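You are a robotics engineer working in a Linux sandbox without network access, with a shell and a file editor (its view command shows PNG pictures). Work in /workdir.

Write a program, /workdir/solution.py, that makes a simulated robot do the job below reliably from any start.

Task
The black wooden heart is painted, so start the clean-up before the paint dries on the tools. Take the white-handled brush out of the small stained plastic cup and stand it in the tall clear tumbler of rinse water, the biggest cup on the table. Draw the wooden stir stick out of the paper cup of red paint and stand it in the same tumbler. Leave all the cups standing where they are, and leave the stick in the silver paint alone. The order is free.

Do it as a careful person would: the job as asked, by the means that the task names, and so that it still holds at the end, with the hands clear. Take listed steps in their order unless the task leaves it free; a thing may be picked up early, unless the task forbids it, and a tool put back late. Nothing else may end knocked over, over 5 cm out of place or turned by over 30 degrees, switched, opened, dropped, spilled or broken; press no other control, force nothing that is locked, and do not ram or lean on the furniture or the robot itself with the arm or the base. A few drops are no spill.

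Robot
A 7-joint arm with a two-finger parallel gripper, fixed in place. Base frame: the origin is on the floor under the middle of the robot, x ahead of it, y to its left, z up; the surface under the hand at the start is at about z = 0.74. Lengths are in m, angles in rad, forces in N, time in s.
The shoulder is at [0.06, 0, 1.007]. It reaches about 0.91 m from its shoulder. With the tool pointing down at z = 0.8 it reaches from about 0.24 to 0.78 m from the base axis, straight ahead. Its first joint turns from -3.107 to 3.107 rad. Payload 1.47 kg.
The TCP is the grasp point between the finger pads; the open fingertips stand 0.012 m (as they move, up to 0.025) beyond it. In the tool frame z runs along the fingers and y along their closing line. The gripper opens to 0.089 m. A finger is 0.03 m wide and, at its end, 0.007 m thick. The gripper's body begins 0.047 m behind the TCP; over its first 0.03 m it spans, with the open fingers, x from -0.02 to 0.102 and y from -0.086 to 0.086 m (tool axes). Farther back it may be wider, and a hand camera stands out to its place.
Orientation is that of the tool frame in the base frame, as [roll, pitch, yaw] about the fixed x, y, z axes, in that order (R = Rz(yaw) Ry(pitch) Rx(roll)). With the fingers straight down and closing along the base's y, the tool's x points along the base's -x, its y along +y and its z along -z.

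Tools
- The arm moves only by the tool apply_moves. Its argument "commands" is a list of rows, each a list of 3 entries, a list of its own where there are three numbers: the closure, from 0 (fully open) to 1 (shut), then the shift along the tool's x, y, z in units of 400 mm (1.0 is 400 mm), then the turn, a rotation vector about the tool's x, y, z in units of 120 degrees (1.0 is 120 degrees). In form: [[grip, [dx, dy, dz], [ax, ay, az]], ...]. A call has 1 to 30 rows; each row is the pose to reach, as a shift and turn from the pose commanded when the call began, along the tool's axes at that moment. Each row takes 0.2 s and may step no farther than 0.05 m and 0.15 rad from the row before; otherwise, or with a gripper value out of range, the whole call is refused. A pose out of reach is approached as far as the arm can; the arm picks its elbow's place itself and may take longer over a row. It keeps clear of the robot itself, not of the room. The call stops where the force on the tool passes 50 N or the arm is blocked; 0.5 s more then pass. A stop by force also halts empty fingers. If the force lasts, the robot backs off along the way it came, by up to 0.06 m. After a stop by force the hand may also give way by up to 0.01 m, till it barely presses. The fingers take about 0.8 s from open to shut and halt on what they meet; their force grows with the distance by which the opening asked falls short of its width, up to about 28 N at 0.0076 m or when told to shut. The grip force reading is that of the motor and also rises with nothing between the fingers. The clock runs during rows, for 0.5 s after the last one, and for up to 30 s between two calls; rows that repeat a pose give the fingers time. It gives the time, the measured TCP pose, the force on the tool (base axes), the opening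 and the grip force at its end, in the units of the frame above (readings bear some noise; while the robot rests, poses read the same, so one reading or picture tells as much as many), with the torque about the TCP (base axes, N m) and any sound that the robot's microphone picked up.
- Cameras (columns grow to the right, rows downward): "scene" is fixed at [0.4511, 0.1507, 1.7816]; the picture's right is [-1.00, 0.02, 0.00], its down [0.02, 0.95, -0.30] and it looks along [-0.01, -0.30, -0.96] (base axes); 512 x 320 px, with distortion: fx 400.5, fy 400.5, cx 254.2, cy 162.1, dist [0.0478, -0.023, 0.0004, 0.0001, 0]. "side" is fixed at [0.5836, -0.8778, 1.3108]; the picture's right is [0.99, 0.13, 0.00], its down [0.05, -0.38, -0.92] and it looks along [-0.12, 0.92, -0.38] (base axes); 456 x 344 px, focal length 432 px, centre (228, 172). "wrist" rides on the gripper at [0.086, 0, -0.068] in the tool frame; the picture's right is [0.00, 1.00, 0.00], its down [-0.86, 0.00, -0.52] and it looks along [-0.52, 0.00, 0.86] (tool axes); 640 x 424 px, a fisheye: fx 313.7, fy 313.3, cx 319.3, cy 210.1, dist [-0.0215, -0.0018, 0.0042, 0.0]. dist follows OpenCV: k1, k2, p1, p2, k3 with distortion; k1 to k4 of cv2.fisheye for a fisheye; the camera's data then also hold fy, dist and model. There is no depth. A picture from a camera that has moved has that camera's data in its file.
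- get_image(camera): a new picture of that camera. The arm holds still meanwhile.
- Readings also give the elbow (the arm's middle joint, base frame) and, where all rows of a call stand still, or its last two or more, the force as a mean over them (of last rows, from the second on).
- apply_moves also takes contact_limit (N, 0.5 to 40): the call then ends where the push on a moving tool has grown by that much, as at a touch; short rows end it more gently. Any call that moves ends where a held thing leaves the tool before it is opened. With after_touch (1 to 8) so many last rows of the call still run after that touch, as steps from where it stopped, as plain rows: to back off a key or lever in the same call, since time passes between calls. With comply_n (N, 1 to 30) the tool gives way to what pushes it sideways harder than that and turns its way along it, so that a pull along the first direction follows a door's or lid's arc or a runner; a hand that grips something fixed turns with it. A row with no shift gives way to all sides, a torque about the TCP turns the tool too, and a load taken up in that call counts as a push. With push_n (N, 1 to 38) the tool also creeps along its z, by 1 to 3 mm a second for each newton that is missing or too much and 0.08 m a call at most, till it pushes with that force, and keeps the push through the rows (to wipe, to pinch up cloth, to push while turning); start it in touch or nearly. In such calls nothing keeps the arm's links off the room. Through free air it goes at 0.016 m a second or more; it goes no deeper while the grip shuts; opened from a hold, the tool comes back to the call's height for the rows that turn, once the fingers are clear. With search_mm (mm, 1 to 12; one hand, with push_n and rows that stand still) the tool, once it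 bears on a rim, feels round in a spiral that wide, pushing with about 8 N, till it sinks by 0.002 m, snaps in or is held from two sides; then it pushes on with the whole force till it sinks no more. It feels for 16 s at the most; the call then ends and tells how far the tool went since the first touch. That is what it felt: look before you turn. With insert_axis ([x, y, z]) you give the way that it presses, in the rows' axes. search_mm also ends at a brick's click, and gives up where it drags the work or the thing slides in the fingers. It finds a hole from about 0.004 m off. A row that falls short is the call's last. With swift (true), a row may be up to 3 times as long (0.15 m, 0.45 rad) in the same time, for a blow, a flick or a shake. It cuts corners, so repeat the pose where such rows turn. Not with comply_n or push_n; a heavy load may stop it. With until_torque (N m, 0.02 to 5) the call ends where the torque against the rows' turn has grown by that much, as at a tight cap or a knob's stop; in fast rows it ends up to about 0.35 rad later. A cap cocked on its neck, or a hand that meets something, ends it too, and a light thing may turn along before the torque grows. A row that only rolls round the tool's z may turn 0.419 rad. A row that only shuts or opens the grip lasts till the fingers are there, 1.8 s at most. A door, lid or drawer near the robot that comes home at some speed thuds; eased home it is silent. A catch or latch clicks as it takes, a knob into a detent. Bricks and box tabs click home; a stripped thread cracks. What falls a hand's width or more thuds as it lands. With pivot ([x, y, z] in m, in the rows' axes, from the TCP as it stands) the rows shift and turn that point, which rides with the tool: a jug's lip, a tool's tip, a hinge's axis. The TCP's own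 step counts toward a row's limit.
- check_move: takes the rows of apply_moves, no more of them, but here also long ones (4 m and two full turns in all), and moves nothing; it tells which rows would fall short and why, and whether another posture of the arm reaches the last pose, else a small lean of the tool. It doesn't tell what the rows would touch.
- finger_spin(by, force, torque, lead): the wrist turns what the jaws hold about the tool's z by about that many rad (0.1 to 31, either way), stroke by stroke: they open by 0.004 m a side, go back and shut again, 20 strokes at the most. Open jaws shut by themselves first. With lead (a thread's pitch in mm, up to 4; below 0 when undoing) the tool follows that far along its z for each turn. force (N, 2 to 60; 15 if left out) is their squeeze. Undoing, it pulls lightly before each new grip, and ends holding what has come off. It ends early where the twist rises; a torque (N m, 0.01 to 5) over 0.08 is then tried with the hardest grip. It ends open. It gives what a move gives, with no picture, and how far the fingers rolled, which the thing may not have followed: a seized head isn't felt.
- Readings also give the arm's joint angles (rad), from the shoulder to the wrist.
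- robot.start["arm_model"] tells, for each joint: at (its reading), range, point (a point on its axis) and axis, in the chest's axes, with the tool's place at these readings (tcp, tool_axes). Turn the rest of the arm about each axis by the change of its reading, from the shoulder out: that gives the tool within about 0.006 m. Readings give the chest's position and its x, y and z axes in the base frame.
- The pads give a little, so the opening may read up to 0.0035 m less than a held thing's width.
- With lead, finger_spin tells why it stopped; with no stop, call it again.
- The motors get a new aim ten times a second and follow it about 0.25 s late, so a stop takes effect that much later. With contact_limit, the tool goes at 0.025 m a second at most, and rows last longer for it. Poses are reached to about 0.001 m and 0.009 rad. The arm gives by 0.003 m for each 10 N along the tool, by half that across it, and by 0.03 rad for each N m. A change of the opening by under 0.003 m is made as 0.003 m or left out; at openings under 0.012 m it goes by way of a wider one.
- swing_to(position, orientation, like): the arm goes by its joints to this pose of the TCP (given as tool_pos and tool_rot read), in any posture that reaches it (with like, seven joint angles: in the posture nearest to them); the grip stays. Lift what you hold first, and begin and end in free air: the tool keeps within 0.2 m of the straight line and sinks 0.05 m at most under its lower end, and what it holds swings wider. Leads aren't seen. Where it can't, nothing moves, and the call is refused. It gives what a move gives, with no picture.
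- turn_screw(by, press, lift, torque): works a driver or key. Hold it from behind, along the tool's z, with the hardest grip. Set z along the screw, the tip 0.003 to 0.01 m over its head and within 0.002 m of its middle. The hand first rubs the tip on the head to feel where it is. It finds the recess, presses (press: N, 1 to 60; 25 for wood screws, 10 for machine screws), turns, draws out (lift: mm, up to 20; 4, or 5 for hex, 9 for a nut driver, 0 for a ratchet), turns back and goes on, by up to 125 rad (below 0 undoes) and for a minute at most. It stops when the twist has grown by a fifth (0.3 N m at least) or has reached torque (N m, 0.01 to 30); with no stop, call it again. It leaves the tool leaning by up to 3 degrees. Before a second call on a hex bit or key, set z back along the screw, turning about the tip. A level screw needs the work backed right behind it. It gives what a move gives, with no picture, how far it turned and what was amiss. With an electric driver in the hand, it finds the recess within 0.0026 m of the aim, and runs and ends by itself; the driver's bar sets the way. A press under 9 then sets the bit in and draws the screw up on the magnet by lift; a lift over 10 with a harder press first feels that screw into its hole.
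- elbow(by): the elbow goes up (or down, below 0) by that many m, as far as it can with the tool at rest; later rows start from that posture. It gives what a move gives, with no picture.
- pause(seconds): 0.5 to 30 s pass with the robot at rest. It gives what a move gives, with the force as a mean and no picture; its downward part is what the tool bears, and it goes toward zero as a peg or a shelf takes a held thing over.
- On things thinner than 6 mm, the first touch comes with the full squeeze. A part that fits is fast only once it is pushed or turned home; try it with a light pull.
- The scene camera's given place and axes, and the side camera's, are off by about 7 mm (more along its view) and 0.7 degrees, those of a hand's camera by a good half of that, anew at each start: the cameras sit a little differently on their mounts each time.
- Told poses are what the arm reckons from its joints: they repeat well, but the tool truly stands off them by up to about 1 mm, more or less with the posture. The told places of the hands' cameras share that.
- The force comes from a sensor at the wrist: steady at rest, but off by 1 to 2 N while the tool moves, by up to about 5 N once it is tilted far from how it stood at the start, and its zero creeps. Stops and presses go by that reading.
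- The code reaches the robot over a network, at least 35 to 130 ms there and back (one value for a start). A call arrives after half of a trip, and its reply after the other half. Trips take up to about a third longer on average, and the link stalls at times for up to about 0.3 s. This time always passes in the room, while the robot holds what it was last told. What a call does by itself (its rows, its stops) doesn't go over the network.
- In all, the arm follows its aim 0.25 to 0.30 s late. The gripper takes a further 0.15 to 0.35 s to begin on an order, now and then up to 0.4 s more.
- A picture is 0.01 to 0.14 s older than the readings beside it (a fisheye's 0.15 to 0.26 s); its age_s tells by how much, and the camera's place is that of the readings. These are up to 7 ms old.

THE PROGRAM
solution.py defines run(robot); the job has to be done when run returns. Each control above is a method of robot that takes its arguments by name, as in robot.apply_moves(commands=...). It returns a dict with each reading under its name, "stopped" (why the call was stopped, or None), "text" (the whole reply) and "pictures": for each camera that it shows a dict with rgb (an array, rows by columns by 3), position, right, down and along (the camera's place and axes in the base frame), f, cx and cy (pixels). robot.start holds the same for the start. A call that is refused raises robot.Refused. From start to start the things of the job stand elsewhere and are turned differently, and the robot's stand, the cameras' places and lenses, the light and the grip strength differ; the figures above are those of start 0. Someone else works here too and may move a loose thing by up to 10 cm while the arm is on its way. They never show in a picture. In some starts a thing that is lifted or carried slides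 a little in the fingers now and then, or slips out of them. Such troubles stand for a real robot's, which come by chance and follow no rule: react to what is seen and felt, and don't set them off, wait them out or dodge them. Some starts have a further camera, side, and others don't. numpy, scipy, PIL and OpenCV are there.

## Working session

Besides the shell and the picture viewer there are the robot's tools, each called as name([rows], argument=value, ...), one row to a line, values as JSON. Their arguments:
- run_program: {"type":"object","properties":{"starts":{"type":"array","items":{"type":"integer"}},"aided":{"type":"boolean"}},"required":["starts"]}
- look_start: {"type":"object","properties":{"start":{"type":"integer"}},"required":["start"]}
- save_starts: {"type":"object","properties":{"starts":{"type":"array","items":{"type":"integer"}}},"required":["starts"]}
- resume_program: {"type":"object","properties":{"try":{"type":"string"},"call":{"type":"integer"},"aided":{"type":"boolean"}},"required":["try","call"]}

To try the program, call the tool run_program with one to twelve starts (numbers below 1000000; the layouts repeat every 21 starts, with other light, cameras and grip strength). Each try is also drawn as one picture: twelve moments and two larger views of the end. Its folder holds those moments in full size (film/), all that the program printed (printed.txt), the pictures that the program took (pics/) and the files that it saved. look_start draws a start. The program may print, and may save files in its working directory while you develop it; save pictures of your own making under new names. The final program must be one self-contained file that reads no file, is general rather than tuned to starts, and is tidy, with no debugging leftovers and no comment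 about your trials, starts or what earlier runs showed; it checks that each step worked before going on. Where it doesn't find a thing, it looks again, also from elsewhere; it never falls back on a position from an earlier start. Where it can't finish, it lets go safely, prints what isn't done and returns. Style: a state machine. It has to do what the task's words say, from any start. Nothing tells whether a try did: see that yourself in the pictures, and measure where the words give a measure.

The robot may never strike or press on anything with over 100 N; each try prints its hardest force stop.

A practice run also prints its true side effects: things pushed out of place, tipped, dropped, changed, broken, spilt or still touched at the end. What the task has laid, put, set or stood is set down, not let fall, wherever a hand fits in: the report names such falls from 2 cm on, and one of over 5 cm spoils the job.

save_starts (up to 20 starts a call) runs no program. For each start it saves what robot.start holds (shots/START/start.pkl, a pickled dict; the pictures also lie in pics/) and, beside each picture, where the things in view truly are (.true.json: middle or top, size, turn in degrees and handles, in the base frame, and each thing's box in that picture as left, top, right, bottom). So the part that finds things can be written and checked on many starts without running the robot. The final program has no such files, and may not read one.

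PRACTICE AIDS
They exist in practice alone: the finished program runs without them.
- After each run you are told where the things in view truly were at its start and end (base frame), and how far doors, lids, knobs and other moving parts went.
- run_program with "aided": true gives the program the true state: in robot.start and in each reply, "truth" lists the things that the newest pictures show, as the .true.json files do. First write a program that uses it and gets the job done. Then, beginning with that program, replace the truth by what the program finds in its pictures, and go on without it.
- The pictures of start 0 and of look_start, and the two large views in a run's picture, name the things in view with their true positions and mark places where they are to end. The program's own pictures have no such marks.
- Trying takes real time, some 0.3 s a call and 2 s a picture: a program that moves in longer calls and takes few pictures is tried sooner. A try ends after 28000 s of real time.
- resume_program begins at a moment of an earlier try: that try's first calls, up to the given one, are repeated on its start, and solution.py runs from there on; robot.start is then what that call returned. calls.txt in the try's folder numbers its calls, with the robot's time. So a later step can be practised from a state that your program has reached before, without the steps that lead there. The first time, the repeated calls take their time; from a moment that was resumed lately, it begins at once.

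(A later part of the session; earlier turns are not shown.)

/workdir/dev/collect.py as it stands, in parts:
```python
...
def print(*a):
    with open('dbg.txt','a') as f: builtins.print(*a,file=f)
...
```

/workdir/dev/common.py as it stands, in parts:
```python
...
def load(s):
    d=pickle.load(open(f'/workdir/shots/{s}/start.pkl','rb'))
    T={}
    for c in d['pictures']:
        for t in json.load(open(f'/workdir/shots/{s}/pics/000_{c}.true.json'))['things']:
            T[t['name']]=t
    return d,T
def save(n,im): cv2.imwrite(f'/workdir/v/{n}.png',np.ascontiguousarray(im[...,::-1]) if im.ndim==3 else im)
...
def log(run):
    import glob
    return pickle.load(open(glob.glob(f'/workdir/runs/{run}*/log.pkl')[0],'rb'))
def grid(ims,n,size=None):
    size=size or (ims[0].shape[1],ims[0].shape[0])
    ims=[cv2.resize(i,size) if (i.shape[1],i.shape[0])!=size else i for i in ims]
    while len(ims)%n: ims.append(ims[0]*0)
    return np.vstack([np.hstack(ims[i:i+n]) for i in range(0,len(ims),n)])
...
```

```bash
cd /workdir && cat src/30_view.py src/40_find.py
```

```text
def fingertip_reach(opening):
    """How far the fingertips stand beyond the TCP; they swing on links as the gripper shuts."""
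    return np.sqrt(0.055 ** 2 - (opening / 2 - 0.009) ** 2) - 0.030


def hand_boxes(opening):
    """The hand as boxes in the tool frame, each (x from, to, y from, to, z from, to)."""
    gap, tip = opening / 2, fingertip_reach(opening)
    side = [(-0.015, 0.015, gap, gap + 0.007, tip - 0.012, tip),
            (-0.016, 0.016, gap, gap + 0.012, tip - 0.040, tip - 0.012),
            (-0.018, 0.018, gap, gap + 0.024, tip - 0.055, tip - 0.040),
            (-0.019, 0.019, gap, gap + 0.036, tip - 0.070, tip - 0.052),
            (-0.020, 0.020, 0.0, 0.062 + 0.55 * gap, -0.100, -0.047)]
    mirrored = [(x0, x1, -y1, -y0, z0, z1) for x0, x1, y0, y1, z0, z1 in side]
    return side + mirrored + [(-0.030, 0.030, -0.055, 0.055, -0.100, -0.062),
                              (-0.040, 0.040, -0.055, 0.055, -0.250, -0.100),
                              (-0.065, -0.040, -0.030, 0.030, -0.145, -0.100),
                              (0.065, 0.110, -0.020, 0.020, -0.095, -0.047)]


def box_points(boxes, spacing):
    """Points on the faces of the boxes."""
    points = []
    for box in boxes:
        ticks = [np.linspace(a, b, 2 + int((b - a) / spacing)) for a, b in zip(box[::2], box[1::2])]
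        grid = np.stack(np.meshgrid(*ticks, indexing="ij"), -1)
        inside = np.zeros(grid.shape[:3], bool)
        inside[1:-1, 1:-1, 1:-1] = True
        points.append(grid[~inside])
    return np.vstack(points)


def ramp(value, low, high):
    return np.clip((value - low) / (high - low), 0, 1)


def disc(diameter):
    return cv2.getStructuringElement(cv2.MORPH_ELLIPSE, (diameter, diameter))


class View:
    """One picture of the wrist camera: its geometry, and maps of what the pixels look like."""

    def __init__(self, picture, pos, rot, opening, mount_shift=np.zeros(3)):
        self.picture, self.pos, self.rot, self.opening = picture, pos, rot, opening
        self.eye = np.array(picture["position"]) + rot @ mount_shift
        self.axes = np.array([picture["right"], picture["down"], picture["along"]], float)
        self.shape = picture["rgb"].shape[:2]

    def project(self, points):
        """Pixel columns and rows of points in the base frame."""
        camera = self.picture
        local = ((points - self.eye) @ self.axes.T).astype(np.float32)
        radius = np.hypot(local[..., 0], local[..., 1]) + 1e-9
        angle = np.arctan2(radius, local[..., 2])
        square = np.minimum(angle * angle, 2)
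        k1, k2, k3, k4 = (float(k) for k in camera["dist"])
        scale = angle * (1 + square * (k1 + square * (k2 + square * (k3 + square * k4)))) / radius
        return (float(camera["cx"]) + float(camera["f"]) * scale * local[..., 0],
                float(camera["cy"]) + float(camera["fy"]) * scale * local[..., 1])

    def sample(self, image, points):
        """Values of a map at points in the base frame; zero outside the picture."""
        cols, rows = self.project(points)
        pad = -cols.size % 1024
        maps = [np.pad(a.ravel(), (0, pad)).reshape(-1, 1024) for a in (cols, rows)]
        values = cv2.remap(image, *maps, cv2.INTER_LINEAR)
        return values.reshape(-1, *image.shape[2:])[:cols.size].reshape(cols.shape + image.shape[2:])

    @cached_property
    def seen(self):
        """1 where the picture shows the room, 0 on the hand and outside the lens's circle."""
        mask = np.zeros(self.shape, np.uint8)
        cv2.circle(mask, (int(self.picture["cx"]), int(self.picture["cy"])), int(1.02 * self.picture["f"]), 1, -1)
        for box in hand_boxes(self.opening)[:11]:
            corners = np.column_stack(self.project(self.pos + box_points([box], 1) @ self.rot.T))
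            cv2.fillConvexPoly(mask, cv2.convexHull(np.round(corners).astype(np.int32)), 0)
        return cv2.erode(mask, disc(7)).astype(np.float32)

    @cached_property
    def colours(self):
        """Logarithms of brightness, red over green and green over blue, all zero for the table's paper."""
        rgb = cv2.GaussianBlur(self.picture["rgb"].astype(np.float32), (0, 0), 0.7) + 6
        pixels = rgb[self.seen > 0][::5]
        level = pixels.mean(1)
        paper = np.median(pixels[level > 0.8 * np.percentile(level, 95)], axis=0)
        red, green, blue = np.log(rgb / paper).transpose(2, 0, 1)
        return np.log((rgb / paper).mean(2)), red - green, green - blue

    @cached_property
    def bare(self):
        """1 on wide, even, pale stretches of the picture: the bare table."""
        light, warm, yellow = self.colours
        slope = np.hypot(*np.gradient(cv2.GaussianBlur(light, (0, 0), 1.1)))
        even = (slope < 0.013) & (light > -0.9) & (np.hypot(warm, yellow) < 0.3) & (self.seen > 0)
        labels = ndimage.label(cv2.morphologyEx(even.astype(np.uint8), cv2.MORPH_OPEN, disc(7)))[0]
        return ((np.bincount(labels.ravel()) > 5000)[labels] & (labels > 0)).astype(np.float32)

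    @cached_property
    def stick_maps(self):
        """Channels: how much a pixel looks like bare wood, 1, how much like red paint, and seen."""
        _, warm, yellow = self.colours
        wood = 1.5 * np.clip(np.minimum(warm, yellow), 0, 0.3) * (1 - ramp(np.maximum(warm, yellow), 0.5, 0.75))
        return np.dstack([wood, np.ones_like(wood), ramp(warm - np.maximum(yellow, 0), 0.15, 0.5), self.seen])

    @cached_property
    def brush_maps(self):
        """Channels: brightness, how much a pixel looks like the white handle, like the black neck, and seen."""
        light, warm, yellow = self.colours
        grey = 1 - ramp(np.hypot(warm, yellow), 0.2, 0.4)
        return np.dstack([np.maximum(light, -0.6), grey * ramp(light, -0.6, -0.25),
                          grey * ramp(-light, 0.35, 0.8), self.seen])


def find_mount_shift(views):
    """How far the camera sits from its told place, from where the open fingertips appear; None if unseen."""
    view = views[0]
    darkness = 1 - ramp(np.exp(np.max([v.colours[0] for v in views], 0)), 0.3, 0.6)
    corners = np.array([[0.0145, side * (view.opening / 2 + 0.0035), 0.012] for side in (-1, 1)])
    corners = view.pos + corners @ view.rot.T
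    found = []
    for col, row in np.column_stack(view.project(corners)).astype(int):
        window = darkness[row - 35:row + 40, col - 40:col + 40]
        labels = ndimage.label(ndimage.binary_opening(window > 0.5, np.ones((3, 5))))[0]
        finger = labels == np.bincount(labels[-1], minlength=2)[1:].argmax() + 1
        top = finger.any(1).argmax()
        if top < 3 or not 6 <= finger[top + 2].sum() <= 28:
            return None
        tip = (window * ndimage.binary_dilation(finger, iterations=2))[top - 3:top + 4]
        middle = ndimage.center_of_mass(tip)[1]
        edge = top + 3.5 - tip[:, int(middle) - 2:int(middle) + 4].sum(0).mean()
        found.append((col - 40 + middle, row - 35 + edge))
    fit = optimize.least_squares(
        lambda shift: (np.column_stack(view.project(corners - view.rot @ shift)) - found).ravel(),
        np.full(3, 1e-3), diff_step=0.1, x_scale=1e-3)
    return fit.x if np.linalg.norm(fit.x) < 0.016 and np.abs(fit.fun).max() < 4 else None
@dataclass(frozen=True)
class Kind:
    """A tool: a pale shaft from its top on, then a mark (paint or neck), measured from the top."""
    name: str
    length: float
    width: float
    shaft: float
    mark: tuple
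    maps: str


STICK = Kind("stir stick", 0.114, 0.010, 0.059, (0.064, 0.090), "stick_maps")
BRUSH = Kind("brush", 0.160, 0.008, 0.091, (0.095, 0.114), "brush_maps")
RIM_RADIUS, RIM_HEIGHT, BOTTOM_RADIUS, BOTTOM_HEIGHT = 0.043, 0.110, 0.033, 0.004
WATER_RADIUS, WATER_HEIGHTS = 0.038, (0.026, 0.036, 0.046)
TALLEST = 0.19
WORKSPACE = (0.1, 1.0, -0.85, 0.85)


@dataclass
class Rod:
    """Where a tool is: its top end and the direction from its foot to its top."""
    kind: Kind
    top: np.ndarray
    axis: np.ndarray
    score: float = 0.0

    def point(self, from_top):
        return self.top - np.multiply.outer(from_top, self.axis)

    foot = property(lambda self: self.point(self.kind.length))
    middle = property(lambda self: self.point(self.kind.length / 2))

    def transformed(self, pos, rot):
        return Rod(self.kind, pos + rot @ self.top, rot @ self.axis, self.score)


def soft(value, scale):
    value = np.maximum(value, 0)
    return value / (value + scale)


def rod_evidence(kind, view, tops, axes):
    """For many guesses of a tool: how well its shaft, mark and end show in a view, and how much is in view."""
    along = np.r_[np.linspace(0.003, kind.shaft - 0.003, 12), np.linspace(*kind.mark, 4), -0.003, -0.007]
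    across = np.array([-0.75, -0.25, 0, 0.25, 0.75]) * kind.width
    spine = tops[:, None] - along[:, None] * axes[:, None]
    sideways = unit(np.cross(axes, tops - view.eye))
    values = view.sample(getattr(view, kind.maps), spine[:, :, None] + across[:, None] * sideways[:, None, None])
    level, looks, mark, seen = np.moveaxis(values, -1, 0)
    seen = seen.min(2)
    inner = level[..., 1:4].mean(2)
    ridge = np.sqrt(soft(inner - level[..., 0], 0.08) * soft(inner - level[..., 4], 0.08)) * looks[..., 2] * seen
    shaft = ridge[:, :12].sum(1) / np.maximum(seen[:, :12].sum(1), 6)
    marked = (mark[:, 12:16, 1:4].mean(2) * seen[:, 12:16]).mean(1)
    return shaft, marked, ridge[:, 16:].mean(1), seen[:, :12].mean(1)


def rod_score(kind, views, tops, axes):
    """Agreement of the views with each guess, from 0 to about 0.8; it takes two views to score fully."""
    shaft, marked, beyond, seen = np.stack([rod_evidence(kind, v, tops, axes) for v in views], 1)
    weight = seen / np.maximum(seen.sum(0), 1.9)
    shaft, marked, beyond = ((part * weight).sum(0) for part in (shaft, marked, beyond))
    sunk = np.maximum(TABLE - 0.008 - np.minimum(tops[:, 2], tops[:, 2] - kind.length * axes[:, 2]), 0)
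    return (shaft - 0.25 * beyond) * (0.25 + 0.75 * marked) - 20 * sunk


def refine_rod(rod, views, spread=0.003, rounds=7):
    """Improve a guess by a random search that narrows round by round."""
    random = np.random.default_rng(0)
    half = rod.kind.shaft / 2
    middle, axis = rod.point(half), rod.axis
    for _ in range(rounds):
        middles = middle + spread * random.normal(size=(160, 3))
        axes = unit(axis + 0.7 * spread / half * random.normal(size=(160, 3)))
        middles[0], axes[0] = middle, axis
        scores = rod_score(rod.kind, views, middles + half * axes, axes)
        best = np.argsort(-scores)[:6]
        middle, axis, spread = middles[best].mean(0), unit(axes[best].mean(0)), 0.72 * spread
    return Rod(rod.kind, middle + half * axis, axis, scores[best].mean())


def lattice(area, step, heights):
    """Points over an area (x from, to, y from, to), indexed by x, y and height."""
    ticks = np.arange(area[0], area[1], step), np.arange(area[2], area[3], step), np.atleast_1d(heights)
    return np.stack(np.meshgrid(*ticks, indexing="ij"), -1).astype(np.float32)


def around(point, reach):
    return point[0] - reach, point[0] + reach, point[1] - reach, point[1] + reach


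def find_rods(kind, views, area):
    """Likely places of a tool in an area, best first: lines in space on which the views' ridges meet."""
    step = 0.0035
    points = lattice(area, step, np.arange(TABLE, TABLE + TALLEST, step))
    votes = count = 0
    for view in views:
        level, looks, _, seen = np.moveaxis(getattr(view, kind.maps), -1, 0)
        ridge = soft(cv2.morphologyEx(np.ascontiguousarray(level), cv2.MORPH_TOPHAT, disc(19)) - 0.03, 0.05) * looks
        values = view.sample(np.dstack([cv2.dilate(ridge, disc(3)) * seen, seen]), points)
        votes, count = votes + values[..., 0], count + values[..., 1]
    volume = votes / np.maximum(count, 2.3)
    smooth = ndimage.uniform_filter(volume, 2)
    seeds = np.argwhere((smooth == ndimage.maximum_filter(smooth, 5)) & (smooth > 0.15))
    seeds = seeds[np.argsort(-smooth[tuple(seeds.T)])[:300]]
    if not len(seeds):
        return []
    rise = np.linspace(0, 1, 420)
    directions = heading(2.39996 * np.arange(420)) * np.sqrt(1 - rise ** 2)[:, None] + np.outer(rise, UP)
    offsets = np.linspace(-0.4, 0.4, 11)[:, None] * kind.shaft / step * directions[:, None]
    lines = ndimage.map_coordinates(volume, np.moveaxis(seeds[:, None, None] + offsets, -1, 0), order=1).mean(2)
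    axes = directions[np.argsort(-lines, axis=1)[:, :2]]
    axes = np.concatenate([axes, -axes], 1)[:, :, None]
    tops = points[tuple(seeds.T)][:, None, None] + np.linspace(0.1, 0.9, 9)[:, None] * kind.shaft * axes
    tops, axes = tops.reshape(-1, 3), np.broadcast_to(axes, tops.shape).reshape(-1, 3)
    upright = axes[:, 2] > -0.5
    tops, axes = tops[upright], axes[upright]
    guesses = []
    for k in np.argsort(-rod_score(kind, views, tops, axes))[:200]:
        if len(guesses) < 8 and all(np.linalg.norm(tops[k] - g.top) > 0.015 for g in guesses):
            guesses.append(Rod(kind, tops[k], axes[k]))
    return sorted((refine_rod(g, views) for g in guesses), key=lambda rod: -rod.score)


def circle_votes(view, area, step, height, radius, water):
    """For each centre in an area: how much of a level circle round it lies on an edge, and is in view.

    The edge of the water is darker inside and has grey within it; the rim's may be of either kind.
    """
    maps = np.dstack([*view.colours, view.seen])
    light, warm, yellow, seen = np.moveaxis(view.sample(maps, lattice(area, step, TABLE + height)[:, :, 0]), -1, 0)
    seen = cv2.erode(np.ascontiguousarray(seen), disc(3))
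    dx, dy = np.gradient(ndimage.gaussian_filter(light, 0.0008 / step), step)
    size = int(radius / step) + 5
    x, y = np.mgrid[-size:size + 1, -size:size + 1] * step
    distance, angle = np.hypot(x, y), np.arctan2(y, x)
    ring = np.exp(-0.5 * ((distance - radius) / (0.0008 + 0.3 * step)) ** 2)
    ring /= ring.sum()

    def total(image, kernel):
        return cv2.filter2D((image * seen).astype(np.float32), -1, kernel, borderType=cv2.BORDER_CONSTANT)

    if water:
        strength = np.sqrt(dx * dx + dy * dy + 12 ** 2)
        votes = total(dx / strength, ring * np.cos(angle)) + total(dy / strength, ring * np.sin(angle))
        grey = (np.hypot(warm, yellow) < 0.25) & (light > -1.1)
        inside = (distance < radius) / np.sum(distance < radius)
        votes *= ramp(total(grey, inside) / (total(1, inside) + 1e-3), 0.5, 0.75)
    else:
        strength = dx * dx + dy * dy + 7 ** 2
        votes = (total((dx * dx - dy * dy) / strength, ring * np.cos(2 * angle))
                 + total(2 * dx * dy / strength, ring * np.sin(2 * angle)))
    return np.array([votes, total(1, ring)])


def find_tumblers(views, area, step):
    """Likely places of the tumbler's foot, by its rim and its water, best first, with scores up to about 0.8."""
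    def agreement(*circle):
        votes, count = sum(circle_votes(view, area, step, *circle) for view in views)
        return np.maximum(votes, 0) / np.maximum(count, 0.55 * min(len(views), 3))

    water = np.max([agreement(height, WATER_RADIUS, True) for height in WATER_HEIGHTS], 0)
    score = np.sqrt(agreement(RIM_HEIGHT, RIM_RADIUS, False) * water)
    peaks = np.argwhere(score == ndimage.maximum_filter(score, int(0.08 / step)))
    peaks = peaks[np.argsort(-score[tuple(peaks.T)])[:3]]
    return [(np.array([area[0] + i * step, area[2] + j * step, TABLE]), float(score[i, j])) for i, j in peaks]


class Relief:
    """How high things may stand on the table: what no picture shows free counts as taken."""
    STEP = 0.006

    def __init__(self, views):
        heights = np.arange(TABLE + 0.008, TABLE + TALLEST, self.STEP)
        points = lattice(WORKSPACE, self.STEP, heights)
        taken = sum(view.sample(view.bare, points) for view in views) < 0.99
        self.tops = np.where(taken, heights + self.STEP / 2, TABLE).max(2)

    def height(self, points):
        cells = (points[..., :2] - (WORKSPACE[0], WORKSPACE[2])) / self.STEP
        return ndimage.map_coordinates(self.tops, np.moveaxis(cells, -1, 0), order=1, cval=TABLE + TALLEST)
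```

```bash
cd /workdir && cat dev/common.py dev/collect.py; cat dev/d.py | head -50
```

```text
import pickle, json, numpy as np, cv2, os
def load(s):
    d=pickle.load(open(f'/workdir/shots/{s}/start.pkl','rb'))
    T={}
    for c in d['pictures']:
        for t in json.load(open(f'/workdir/shots/{s}/pics/000_{c}.true.json'))['things']:
            T[t['name']]=t
    return d,T
def save(n,im): cv2.imwrite(f'/workdir/v/{n}.png',np.ascontiguousarray(im[...,::-1]) if im.ndim==3 else im)
def up(im,k): return cv2.resize(im,None,fx=k,fy=k,interpolation=cv2.INTER_CUBIC)
def log(run):
    import glob
    return pickle.load(open(glob.glob(f'/workdir/runs/{run}*/log.pkl')[0],'rb'))
def grid(ims,n,size=None):
    size=size or (ims[0].shape[1],ims[0].shape[0])
    ims=[cv2.resize(i,size) if (i.shape[1],i.shape[0])!=size else i for i in ims]
    while len(ims)%n: ims.append(ims[0]*0)
    return np.vstack([np.hstack(ims[i:i+n]) for i in range(0,len(ims),n)])
import glob
def lib():
    import types
    m=types.ModuleType('m'); src=''.join(open(f).read()+'\n\n' for f in sorted(glob.glob('/workdir/src/*.py')))
    import sys; sys.modules['m']=m; open('/tmp/lib.py','w').write(src); exec(compile(src,'/tmp/lib.py','exec'),m.__dict__); return m
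def truth(L,name):
    for l in L[::-1]:
        tr=l['truth']; tr=tr['things'] if isinstance(tr,dict) else tr
        for t in tr:
            if t['name']==name: return t
def taxis(t):
    az=np.radians(t['yaw']-90); k=np.radians(t['tilt']); return np.array([np.cos(az)*np.sin(k),np.sin(az)*np.sin(k),np.cos(k)])
np.set_printoptions(suppress=True,precision=4,linewidth=160)
import pickle, builtins
def print(*a):
    with open('dbg.txt','a') as f: builtins.print(*a,file=f)
def run(robot):
    a=Arm(robot); LOG=[]
    tr=lambda r: r['truth']['things'] if isinstance(r['truth'],dict) else r['truth']
    T={t['name']:t for t in tr(robot.start)}
    def pic(tag,c='wrist'):
        r=robot.get_image(camera=c); p=dict(r['pictures'][c]); p.update(truth=tr(r),tool=(a.pos,a.rot),tag=tag,cam=c,grip=a.width); LOG.append(p)
        T.update({t['name']:t for t in tr(r)})
    def look(eye,tg,tag,swing=False):
        p,R=camera_pose(np.array(eye,float),np.array(tg,float))
        if swing: ok=a.swing(p,R)
        else:
            c=robot.check_move(commands=[a.row(p,R)]); print(c['text'])
            ok=a.move([(p,R)])
        print(tag,ok,a.reading['time_s'],np.round(a.pos,3),a.joints,np.round(a.kin.posture(p,R),2) if a.kin.posture(p,R) is not None else None,np.round(a.kin.forward(a.joints)[0]-a.pos,4))
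        pic(tag)
    look([0.45,0,1.22],[0.42,0,0.74],'survey',True)
    look([0.72,0.12,1.2],[0.7,0.05,0.74],'survey')
    look([0.72,-0.2,1.2],[0.7,-0.13,0.74],'survey')
    look([0.45,-0.35,1.22],[0.42,-0.35,0.74],'survey')
    for n in ('red stir stick','art brush','rinse cup'):
        c=np.array(T[n]['centre']); r=unit(c*[1,1,0]); t=np.cross(UP,r)
        for dr,dt in ((0.03,0.0),(-0.05,0.1),(-0.05,-0.1))[:2 if n=='rinse cup' else 3]:
            if n=='rinse cup': dr+=0.08
            e=c+dr*r+dt*t; e[2]=1.09
            look(e,c,n)
    pickle.dump(LOG,open('log.pkl','wb'))
from common import *
import time
m=lib()
ims=[];bs=[]
for s in (2,17,4,9,11,14,16,20):
    L=log('006_start%d'%s)
    V=[m.View(l,*l['tool'],l['grip']) for l in L]
    sh=m.find_mount_shift(V[:4])
    V=[m.View(l,*l['tool'],l['grip'],sh) for l in L]
    t0=time.time(); R=m.Relief(V); t1=time.time()
    im=cv2.applyColorMap(((R.tops-0.74)/0.2*255).astype(np.uint8)[::-1,::-1][:,110:260],cv2.COLORMAP_TURBO)[...,::-1]
    ims.append(cv2.resize(im,None,fx=2.6,fy=2.6,interpolation=0))
    hs=[]
    for n in ('red paint tube','texture paste tube','pearl paint bottle','gold paint cup','rinse cup'):
        c=np.array(truth(L,n)['centre']); hs.append(R.height(c+m.lattice((-.02,.02,-.02,.02),0.005,0)).max())
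    c=np.array(truth(L,'rinse cup')['centre'])
    print(s,np.round(hs,3),'%.1f'%(t1-t0),[(round(sc,2),round(np.linalg.norm((p-c)[:2]),3)) for p,sc in m.find_tumblers(V[:4],m.WORKSPACE,0.002)],[round(m.find_tumblers([v],(0.53,0.98,-0.8,0.4),0.001)[0][1],2) for v in V[4:10]],[round(m.find_tumblers([v],m.around(c,0.16),0.001)[0][1],2) for v in V[10:]])
    if s in(2,4,11): bs.append((V[8].picture['rgb']*(1-0.5*V[8].bare[...,None]*np.array([1,0,1]))).astype(np.uint8))
save('e0',np.vstack([grid(ims,4),cv2.resize(np.hstack(bs),(1560,344))]))
```

View /workdir/start0/pics/000_scene.png

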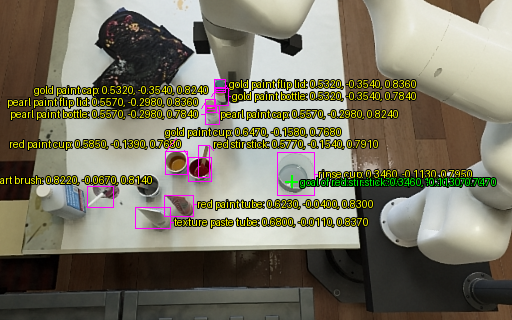

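```bash
cd /workdir && ls runs/005_start1 runs/005_start1/* | head -60; cat runs/005_start1/dbg.txt | head -40; cd dev; python3 -c "
from common import *
d,T=load(0)
for n,t in T.items(): print(n, {k:v for k,v in t.items() if k not in ('name','box')})
print(d.keys())
"; ls /workdir/runs/005_start1/*.py 2>/dev/null
```

```text
runs/005_start1/calls.txt
runs/005_start1/dbg.txt
runs/005_start1/film.png
runs/005_start1/log.pkl
runs/005_start1/printed.txt
runs/005_start1/solution.py

runs/005_start1:
calls.txt
dbg.txt
film
film.png
log.pkl
pics
printed.txt
solution.py

runs/005_start1/film:
00_0s.png
01_15s.png
02_17s.png
03_22s.png
04_28s.png
05_32s.png
06_38s.png
07_45s.png
08_49s.png
09_58s.png
10_58s.png
11_64s.png

runs/005_start1/pics:
000_scene.json
000_scene.png
000_side.json
000_side.png
000_wrist.json
000_wrist.png
002_wrist.json
002_wrist.png
006_wrist.json
006_wrist.png
011_wrist.json
011_wrist.png
013_wrist.json
013_wrist.png
014_scene.json
014_scene.png
016_wrist.json
016_wrist.png
018_wrist.json
018_wrist.png
019_scene.json
019_scene.png
021_wrist.json
021_wrist.png
022_scene.json
022_scene.png
025_wrist.json
025_wrist.png
go [ 0.5  -0.12  1.1 ] err [0.0007 0.     0.0007] 0.005 None [-1.51, -0.175, 1.133, 1.728, 0.159, 1.492, 1.171] 0.0888 [0.0, -0.1, -0.2] []
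   survey 3.2 red stir stick [0.577, -0.204, 0.791] -20.0 36 [0.744, 0.838] in tool [ 0.0849 -0.0765  0.3094] cup [0.309, -0.179, 0.795]
go [ 0.564 -0.24   1.015] err [-0.0005 -0.0002 -0.0004] 0.005 None [-1.302, 0.482, 0.913, 1.504, 0.021, 1.363, -1.663] 0.0403 [0.4, -0.4, -0.1] []
go [ 0.56  -0.251  0.883] err [-0.0005 -0.0006 -0.0001] 0.009 None [-1.299, 0.614, 0.853, 1.719, -0.08, 1.061, -1.705] 0.04 [0.0, -0.5, -0.6] []
   pre 10.1 red stir stick [0.577, -0.204, 0.791] -20.0 36 [0.744, 0.838] in tool [1.210e-02 1.000e-04 1.039e-01] cup [0.309, -0.179, 0.795]
go [ 0.56  -0.251  0.883] err [ 0.0002 -0.0001  0.    ] 0.007 None [-1.297, 0.627, 0.855, 1.707, -0.077, 1.075, -1.714] 0.04 [0.2, -0.5, -0.2] []
go [ 0.568 -0.229  0.827] err [-0.0004 -0.     -0.0001] 0.004 None [-1.243, 0.684, 0.813, 1.794, -0.112, 0.916, -1.688] 0.0403 [0.4, -0.6, -0.1] []
grip 1.0 0.0096 28.4 None
   held 14.7 red stir stick [0.577, -0.204, 0.791] -19.0 36 [0.744, 0.838] in tool [0.0107 0.0002 0.0438] cup [0.309, -0.179, 0.795]
go [ 0.553 -0.27   0.898] err [0.0002 0.0001 0.0003] 0.004 None [-1.311, 0.614, 0.841, 1.658, -0.061, 1.133, -1.742] 0.0096 [0.1, -0.5, -0.4] []
   out 16.8 red stir stick [0.562, -0.246, 0.862] -19.0 36 [0.816, 0.909] in tool [0.0097 0.0002 0.0435] cup [0.309, -0.179, 0.795]
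go [ 0.553 -0.27   1.   ] err [-0.0002 -0.0003  0.0003] 0.002 None [-1.312, 0.518, 0.876, 1.482, 0.0, 1.368, -1.716] 0.0096 [0.4, -0.7, 0.0] []
   up 18.4 red stir stick [0.562, -0.246, 0.964] -19.0 36 [0.917, 1.011] in tool [0.0102 0.0001 0.0436] cup [0.309, -0.179, 0.795]
go [ 0.429 -0.23   1.   ] err [-0.0006 -0.0003 -0.0003] 0.002 None [-1.627, -0.159, 0.918, 2.044, 0.325, 1.283, -2.049] 0.0096 [-0.3, -0.4, -0.1] []
   mid 20.1 red stir stick [0.435, -0.213, 0.959] -19.0 25 [0.907, 1.011] in tool [0.0102 0.0002 0.0436] cup [0.309, -0.179, 0.795]
go [ 0.305 -0.19   1.   ] err [ 0.0005  0.0011 -0.0001] 0.004 None [-1.492, -0.756, 0.648, 2.447, 0.438, 1.361, -2.311] 0.0096 [0.0, -0.3, -0.2] []
   over 21.9 red stir stick [0.309, -0.18, 0.956] -18.0 13 [0.9, 1.012] in tool [0.0097 0.0002 0.0439] cup [0.309, -0.179, 0.795]
go [ 0.305 -0.19   0.969] err [ 0.0003 -0.0006  0.0001] 0.005 None [-1.477, -0.735, 0.675, 2.52, 0.456, 1.267, -2.302] 0.0096 [-0.1, -0.2, -0.1] []
go [ 0.305 -0.19   0.869] err [-0.0006  0.0008 -0.0009] 0.005 None [-1.51, -0.593, 0.866, 2.709, 0.56, 0.93, -2.325] 0.0096 [-0.1, 0.2, -0.3] []
   in 24.9 red stir stick [0.308, -0.18, 0.825] -18.0 13 [0.769, 0.881] in tool [0.0099 0.0004 0.0433] cup [0.309, -0.179, 0.795]
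go [ 0.305 -0.19   0.834] err [ 0.     -0.0003  0.0089] 0.006 stopped in row 11: the force on the tool changed by as much as was asked; the commanded pose now lies on the row's line, as far along as the tool got [-1.524, -0.513, 0.915, 2.745, 0.567, 0.81, -2.307] 0.0096 [0.1, 0.0, 0.7] []
   down 27.9 red stir stick [0.309, -0.181, 0.8] -19.0 13 [0.744, 0.855] in tool [0.0102 0.0003 0.0431] cup [0.309, -0.179, 0.795]
grip 0.75 0.0224 0.0 None
go [ 0.305 -0.19   0.943] err [0.0003 0.0003 0.0003] 0.003 None [-1.478, -0.716, 0.717, 2.576, 0.483, 1.19, -2.314] 0.0224 [0.1, 0.1, -0.1] []
   end 31.6 red stir stick [0.309, -0.182, 0.79] -14.0 38 [0.744, 0.835] in tool [0.0089 0.0007 0.1535] cup [0.309, -0.179, 0.795]
go [ 0.305 -0.19   1.044] err [ 0.     -0.0001  0.0004] 0.003 None [-1.501, -0.745, 0.599, 2.325, 0.394, 1.477, -2.3] 0.0224 [0.1, 0.2, 0.0] []
go [ 0.806 -0.074  1.049] err [ 0.0007 -0.0016 -0.0015] 0.005 None [-2.349, -1.1, 1.696, 1.321, 0.953, 0.808, -0.611] 0.0397 [0.3, -0.3, 0.1] []
go [ 0.789 -0.061  0.911] err [ 0.0001 -0.0011  0.0003] 0.005 None [-2.251, -1.232, 1.84, 1.55, 1.129, 0.552, -0.679] 0.0397 [0.3, -0.3, -0.2] []
   pre 38.2 art brush [0.822, -0.117, 0.814] 179.0 30 [0.743, 0.885] in tool [-0.0351 -0.0014  0.1106] cup [0.309, -0.179, 0.795]
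go [ 0.789 -0.061  0.911] err [-0.0004 -0.     -0.0007] 0.006 None [-2.251, -1.222, 1.85, 1.559, 1.143, 0.539, -0.698] 0.0397 [0.3, -0.3, 0.0] []
go [ 0.823 -0.086  0.868] err [ 0.0005 -0.0004 -0.0001] 0.004 None [-2.417, -1.33, 1.911, 1.367, 1.152, 0.524, -0.654] 0.0397 [0.7, -0.4, -0.3] []
grip 1.0 0.0067 27.2 None
   held 42.7 art brush [0.822, -0.118, 0.815] 179.0 30 [0.743, 0.886] in tool [-0.0358  0.0005  0.0502] cup [0.309, -0.179, 0.795]
go [ 0.823 -0.049  0.943] err [0.0001 0.0007 0.0003] 0.004 None [-2.34, -1.255, 1.796, 1.346, 1.045, 0.667, -0.562] 0.0067 [0.1, -0.4, -0.1] []
   out 44.7 art brush [0.823, -0.079, 0.889] 179.0 30 [0.818, 0.961] in tool [-0.0355 -0.0001  0.0512] cup [0.309, -0.179, 0.795]
go [ 0.823 -0.048  1.08 ] err [-0.0004 -0.0004 -0.0002] 0.003 None [-2.416, -1.101, 1.679, 1.131, 0.908, 0.925, -0.515] 0.0067 [0.3, -0.2, -0.2] []
   up 46.5 art brush [0.823, -0.079, 1.026] 179.0 30 [0.955, 1.098] in tool [-0.035  -0.0001  0.0512] cup [0.309, -0.179, 0.795]
go [ 0.556 -0.115  1.08 ] err [-0.      0.0002 -0.0007] 0.003 None [-1.85, -1.279, 1.162, 1.948, 0.785, 1.22, 0.209] 0.0067 [0.1, 0.2, 0.1] []
   mid 49.1 art brush [0.546, -0.125, 1.019] 121.0 12 [0.94, 1.098] in tool [-0.0352  0.0003  0.0509] cup [0.309, -0.179, 0.795]
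go [ 0.288 -0.183  1.08 ] err [ 0.0002 -0.0005 -0.0004] 0.004 None [-1.901, -1.379, 0.777, 2.325, 0.562, 1.618, 0.653] 0.0067 [0.1, 0.0, -0.1] []
art brush {'centre': [0.822, -0.067, 0.814], 'size': [0.008, 0.008, 0.16], 'yaw': 179.0, 'tilt': 30, 'foot_top_z': [0.743, 0.885]}
rinse cup {'centre': [0.346, -0.113, 0.795], 'size': [0.086, 0.086, 0.11], 'yaw': -153.0, 'tilt': 0, 'foot_top_z': [0.74, 0.85]}
red stir stick {'centre': [0.577, -0.154, 0.791], 'size': [0.01, 0.002, 0.114], 'yaw': -20.0, 'tilt': 36, 'foot_top_z': [0.744, 0.838]}
pearl paint flip lid {'centre': [0.557, -0.298, 0.836], 'handles': [[0.548, -0.309, 0.837]], 'moves': 'turns', 'axis': [-0.77, 0.64, 0.0], 'pivot': [0.566, -0.287, 0.832], 'now': -0.0, 'shut_open': [0.0, 150.0]}
pearl paint cap {'centre': [0.557, -0.298, 0.824], 'size': [0.027, 0.027, 0.016], 'yaw': -5.0, 'tilt': 0, 'foot_top_z': [0.816, 0.831]}
gold paint flip lid {'centre': [0.532, -0.354, 0.836], 'handles': [[0.541, -0.366, 0.837]], 'moves': 'turns', 'axis': [-0.82, -0.57, 0.0], 'pivot': [0.524, -0.342, 0.832], 'now': -0.0, 'shut_open': [0.0, 150.0]}
gold paint cap {'centre': [0.532, -0.354, 0.824], 'size': [0.027, 0.027, 0.016], 'yaw': -1.0, 'tilt': 0, 'foot_top_z': [0.816, 0.831]}
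pearl paint bottle {'centre': [0.557, -0.298, 0.784], 'size': [0.033, 0.033, 0.088], 'yaw': -5.0, 'tilt': 0, 'foot_top_z': [0.74, 0.828]}
red paint tube {'centre': [0.623, -0.04, 0.83], 'size': [0.045, 0.037, 0.157], 'yaw': 173.0, 'tilt': 180, 'foot_top_z': [0.752, 0.909]}
gold paint bottle {'centre': [0.532, -0.354, 0.784], 'size': [0.033, 0.033, 0.088], 'yaw': -1.0, 'tilt': 0, 'foot_top_z': [0.74, 0.828]}
red paint cup {'centre': [0.585, -0.139, 0.768], 'size': [0.056, 0.052, 0.056], 'yaw': -6.0, 'tilt': 0, 'foot_top_z': [0.74, 0.796]}
gold paint cup {'centre': [0.647, -0.158, 0.768], 'size': [0.054, 0.054, 0.056], 'yaw': -10.0, 'tilt': 0, 'foot_top_z': [0.74, 0.796]}
texture paste tube {'centre': [0.68, -0.011, 0.837], 'size': [0.055, 0.039, 0.157], 'yaw': 169.0, 'tilt': 180, 'foot_top_z': [0.759, 0.916]}
dict_keys(['stopped', 'text', 'time_s', 'tool_pos', 'tool_rot', 'ft_force', 'ft_torque', 'grip_width', 'gripper_force', 'joint angles', 'elbow', 'chest position', 'chest axes', 'pictures', 'arm_model'])
/workdir/runs/005_start1/solution.py
```

```bash
cd /workdir && cat runs/005_start1/solution.py; cat runs/005_start1/printed.txt; sed -n 40,70p runs/005_start1/dbg.txt
```

```text
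import numpy as np, cv2, pickle
from scipy.spatial.transform import Rotation as Rot
import builtins
def print(*a):
    with open('dbg.txt','a') as f: builtins.print(*a,file=f)
def unit(v):
    v=np.asarray(v,float); return v/np.linalg.norm(v)
class Arm:
    def __init__(s,robot):
        s.r=robot; s.last=robot.start; s.grip=0.0; s.log=[]
    @property
    def p(s): return np.array(s.last['tool_pos'],float)
    @property
    def R(s): return Rot.from_euler('xyz',s.last['tool_rot']).as_matrix()
    def rows(s,p,R,step=0.04,turn=0.13):
        d=s.R.T@(np.asarray(p)-s.p); w=Rot.from_matrix(s.R.T@R).as_rotvec()
        n=int(max(1,np.ceil(np.linalg.norm(d)/step),np.ceil(np.linalg.norm(w)/turn)))
        return [[s.grip,list(d*k/n/0.4),list(w*k/n/np.radians(120))] for k in range(1,n+1)]
    def go(s,p,R,step=0.04,**kw):
        while True:
            rows=s.rows(p,R,step)
            s.last=s.r.apply_moves(commands=rows[:30],**kw)
            if len(rows)<=30 or s.last['stopped']: break
        print('go',np.round(p,3),'err',np.round(s.p-p,4),round(Rot.from_matrix(s.R.T@R).magnitude(),3),s.last['stopped'],s.last['joint angles'],s.last['grip_width'],s.last['ft_force'],list(s.last.get('pictures',{})))
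        return s.last
    def set(s,g,n=3):
        s.grip=g; s.last=s.r.apply_moves(commands=[[g,[0,0,0],[0,0,0]]]*n); print('grip',g,s.last['grip_width'],s.last['gripper_force'],s.last['stopped'])
    def pic(s,c='wrist',tag=''):
        r=s.r.get_image(camera=c); p=dict(r['pictures'][c]); p['truth']=r.get('truth'); p['tool']=(s.p,s.R); p['tag']=tag; p['cam']=c; p['grip']=s.last['grip_width']
        s.log.append(p); return p
    def dump(s): pickle.dump(s.log,open('log.pkl','wb'))
def frame(z,x):
    z=unit(z); x=np.asarray(x,float); x=unit(x-z*(x@z)); return np.c_[x,np.cross(z,x),z]
CAM=np.array([0.086,0,-0.068]); CA=np.arctan2(0.5174,0.8558)
def view(cam,target,side):
    a=unit(np.asarray(target)-cam); F=frame(a,side)
    R=F@Rot.from_euler('y',CA).as_matrix()
    return np.asarray(cam)-R@CAM,R
Z=np.array([0,0,1.0])
def run(robot):
    a=Arm(robot); T={}
    def upd(r):
        tr=r['truth']; tr=tr['things'] if isinstance(tr,dict) else tr
        for t in tr: T[t['name']]=t
        return {t['name']:t for t in tr}
    def see(tag,name,cams=('wrist',)):
        now={}
        for c in cams: now.update(upd(a.pic(c,tag)))
        t=now.get(name)
        if t: print('  ',tag,a.last['time_s'],name,t['centre'],t['yaw'],t['tilt'],t['foot_top_z'],'in tool',np.round(a.R.T@(t['centre']-a.p),4),'cup',T['rinse cup']['centre'])
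        else: print('  ',tag,name,'not seen')
    def axis(t):
        az=np.radians(t['yaw']-90); k=np.radians(t['tilt']); return np.array([np.cos(az)*np.sin(k),np.sin(az)*np.sin(k),np.cos(k)])
    upd(robot.start)
    a.go([0.5,-0.12,1.1],frame([0,0,-1],[0,-1,0])); see('survey','red stir stick')
    for name,L in (('red stir stick',0.114),('art brush',0.16)):
        t=T[name]; u=axis(t); top=t['centre']+u*L/2
        if L<0.15:
            z=-unit(u+Z*0.6); w=unit(np.cross(u,Z)); R=frame(z,Z); G=top-u*0.012
        else:
            h=np.array([1.,0,0]); h=unit(h-u*(h@u)); k=np.radians(35); R=frame(np.sin(k)*h-np.cos(k)*u,u); G=top-u*0.018
        a.grip=0.55
        a.go(G+Z*0.16-R[:,2]*0.03,R); a.go(G-R[:,2]*0.06,R); see('pre',name)
        t=T[name]; G=G+(t['centre']+u*L/2-top); top=t['centre']+u*L/2
        a.go(G-R[:,2]*0.06,R)
        a.go(G,R,0.015); a.set(1.0); see('held',name)
        foot=R.T@(top-u*L-G); ut=R.T@u
        a.go(G+u*0.075+Z*0.01,R,0.015); see('out',name,('wrist','scene'))
        P=a.p.copy(); P[2]=1.08 if L>0.15 else 1.0
        a.go(P,R); see('up',name)
        C=np.array(T['rinse cup']['centre']); C[2]=0.745
        if L<0.15: R2=frame([0,0,-1],R[:,0])
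        else:
            r=Rot.from_euler('z',-1.5).apply(unit([C[0],C[1],0])); k=np.radians(25); R2=frame(np.sin(k)*r-np.cos(k)*Z,Z)
        def tgt(): return C-R2@foot*[0.5,0.5,1]+(0 if L<0.15 else 0.017*R2[:,1])
        Q=tgt(); Q[2]=P[2]; a.go((P+Q)/2,Rot.concatenate([Rot.from_matrix(R),Rot.from_matrix(R2)]).mean().as_matrix()); see('mid',name,('wrist','scene')); a.go(Q,R2); see('over',name,('wrist','scene'))
        C=np.array(T['rinse cup']['centre']); C[2]=0.745
        Q=tgt(); a.go(Q+Z*0.125,R2); a.go(Q+Z*0.025,R2,0.02); see('in',name)
        a.go(Q-Z*0.01,R2,0.003,contact_limit=2.5); see('down',name,('wrist','scene'))
        a.set(0.75); a.go(a.p+Z*0.1,R2,0.02); see('end',name,('wrist','scene'))
        a.go(a.p+Z*0.1,R2)
    a.dump()
go [ 0.288 -0.183  1.08 ] err [ 0.0002 -0.0005 -0.0004] 0.004 None [-1.901, -1.379, 0.777, 2.325, 0.562, 1.618, 0.653] 0.0067 [0.1, 0.0, -0.1] []
   over 52.0 art brush [0.294, -0.174, 1.019] 63.0 10 [0.939, 1.098] in tool [-0.0352 -0.0007  0.0505] cup [0.309, -0.179, 0.795]
go [ 0.288 -0.183  1.01 ] err [-0.0003 -0.0008 -0.0005] 0.002 None [-1.831, -1.485, 0.909, 2.505, 0.688, 1.527, 0.67] 0.0067 [-0.5, 0.1, -0.2] []
go [ 0.288 -0.183  0.91 ] err [0.0004 0.0005 0.0005] 0.004 None [-1.717, -1.564, 1.183, 2.691, 0.929, 1.398, 0.728] 0.0067 [-0.2, 0.4, 0.0] []
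   in 55.1 art brush [0.293, -0.173, 0.85] 64.0 10 [0.77, 0.929] in tool [-0.0347  0.0003  0.0503] cup [0.309, -0.179, 0.795]
go [ 0.288 -0.183  0.875] err [ 0.0002 -0.0002  0.0086] 0.007 stopped in row 11: the force on the tool changed by as much as was asked; the commanded pose now lies on the row's line, as far along as the tool got [-1.703, -1.564, 1.274, 2.719, 1.002, 1.363, 0.738] 0.0067 [-0.3, 0.1, 0.7] []
   down 58.1 art brush [0.293, -0.173, 0.823] 63.0 11 [0.744, 0.902] in tool [-0.0352 -0.0002  0.0502] cup [0.309, -0.179, 0.795]
grip 0.75 0.0221 0.1 None
go [ 0.289 -0.183  0.983] err [-0.001   0.0002  0.0005] 0.004 None [-1.801, -1.51, 0.967, 2.562, 0.74, 1.496, 0.686] 0.0221 [-0.5, 0.7, 0.3] []
   end 62.0 art brush [0.301, -0.191, 0.813] 44.0 32 [0.742, 0.884] in tool [-0.0705 -0.0152  0.1557] cup [0.309, -0.179, 0.795]
go [ 0.288 -0.183  1.084] err [0.001  0.0005 0.0002] 0.004 None [-1.906, -1.374, 0.768, 2.311, 0.555, 1.627, 0.649] 0.0221 [-0.1, 0.1, 0.0] []
```

View /workdir/runs/005_start1/film.png

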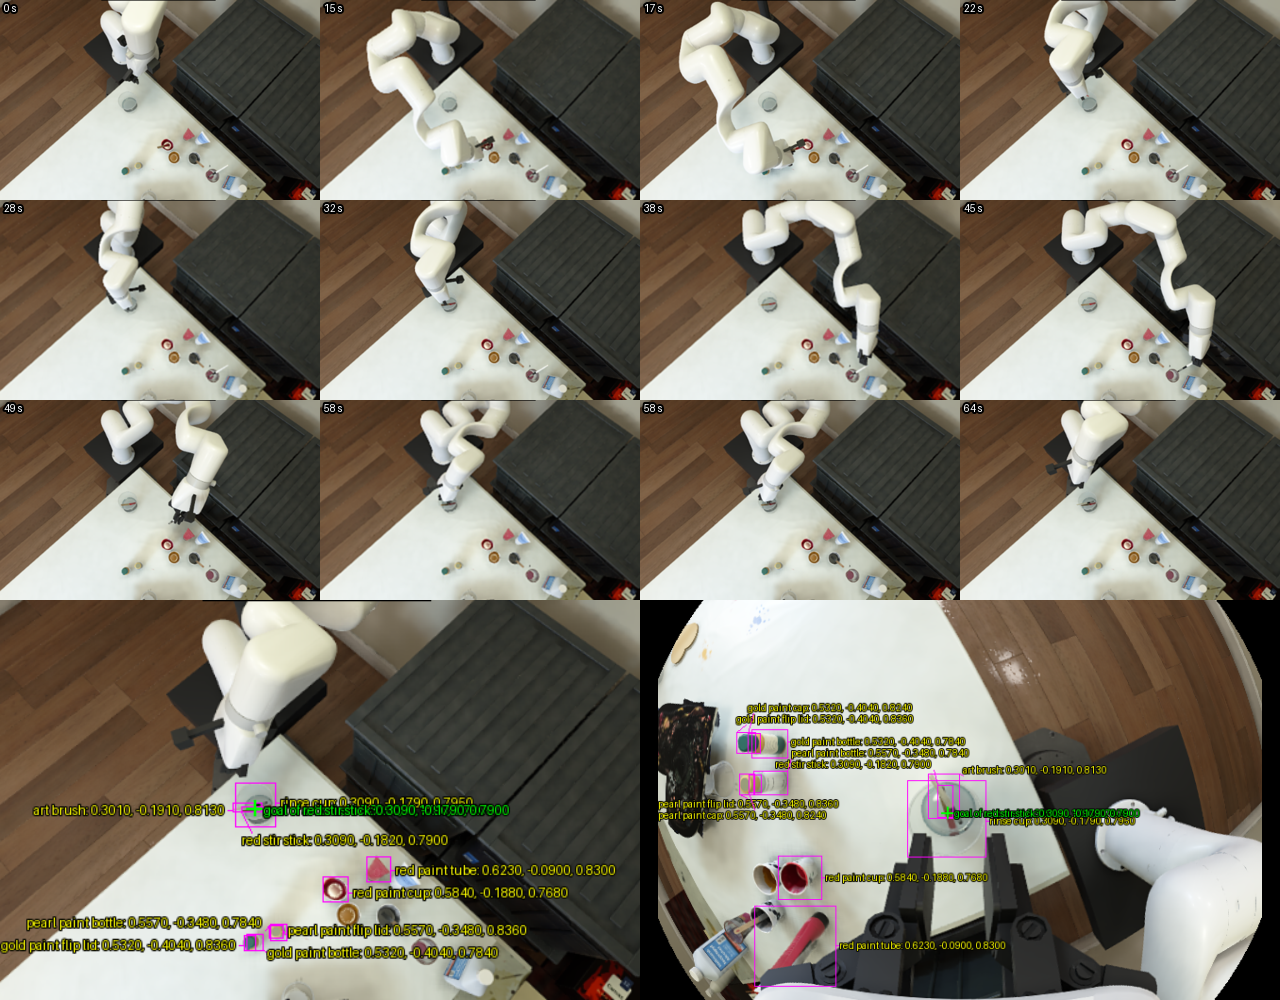

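```bash
cd /workdir/dev && python3 -c "
from common import *
ims=[]
for s in (1,4,7):
    L=log('005_start%d/'%s)
    W=[l for l in L if l['cam']=='wrist']
    if s==1: print([l['tag'] for l in W])
    for tag in ('pre','over'):
        for l in W:
            if l['tag']==tag: ims.append(l['rgb'][40:340,130:510])
save('a',grid(ims,4))
zs=[load(s)[0]['tool_pos'] for s in range(21)]
print(np.min(zs,0),np.max(zs,0))
print(load(0)[0]['arm_model'])
"
```

```text
Traceback (most recent call last):
  File "<string>", line 5, in <module>
    L=log('005_start%d/'%s)
  File "/workdir/dev/common.py", line 13, in log
    return pickle.load(open(glob.glob(f'/workdir/runs/{run}*/log.pkl')[0],'rb'))
                            ~~~~~~~~~~~~~~~~~~~~~~~~~~~~~~~~~~~~~~~~~~^^^
IndexError: list index out of range
```

View /workdir/v/a.png

```text
The path /workdir/v/a.png does not exist. Please provide a valid path.
```

```bash
cd /workdir/dev && sed -i "s#glob.glob(f'/workdir/runs/{run}\*/log.pkl')\[0\]#f'/workdir/runs/{run}/log.pkl'#" common.py && python3 -c "
from common import *
ims=[]
for s in (1,4,7):
    L=log('005_start%d'%s)
    W=[l for l in L if l['cam']=='wrist']
    if s==1: print([l['tag'] for l in W])
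    for tag in ('pre','over'):
        for l in W:
            if l['tag']==tag: ims.append(l['rgb'][40:340,130:510])
save('a',grid(ims,4))
zs=[load(s)[0]['tool_pos'] for s in range(21)]
print(np.min(zs,0),np.max(zs,0))
print(load(0)[0]['arm_model'])
"
```

```text
['survey', 'pre', 'held', 'out', 'up', 'mid', 'over', 'in', 'down', 'end', 'pre', 'held', 'out', 'up', 'mid', 'over', 'in', 'down', 'end']
[ 0.2273 -0.3877  1.0713] [0.4793 0.2846 1.1618]
{'at': [-0.37367, 0.01344, -0.08674, 1.47672, 0.00105, 1.65021, 2.68117], 'range': [[-3.05433, 3.05433], [-2.02458, 2.05949], [-3.05433, 3.05433], [-0.05236, 3.15905], [-3.05433, 3.05433], [-1.65806, 3.10669], [-3.05433, 3.05433]], 'point': [[0.06, 0.0, 0.0], [0.06, 0.0, 0.0], [0.0636, -0.0014, 0.293], [0.1107, -0.0248, 0.2923], [0.411, -0.1736, 0.3971], [0.411, -0.1736, 0.3971], [0.4792, -0.2074, 0.3002]], 'axis': [[0.0, 0.0, 1.0], [0.365, 0.931, 0.0], [0.0125, -0.0049, 0.9999], [0.4443, 0.8959, -0.0012], [0.893, -0.4428, 0.0806], [0.4442, 0.8959, -0.0002], [0.0011, -0.0007, -1.0]], 'slides': [False, False, False, False, False, False, False], 'tcp': [0.4793, -0.2075, 0.1504], 'tool_axes': [[-1.0, -0.0001, -0.0011], [-0.0001, 1.0, -0.0007], [0.0011, -0.0007, -1.0]]}
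```

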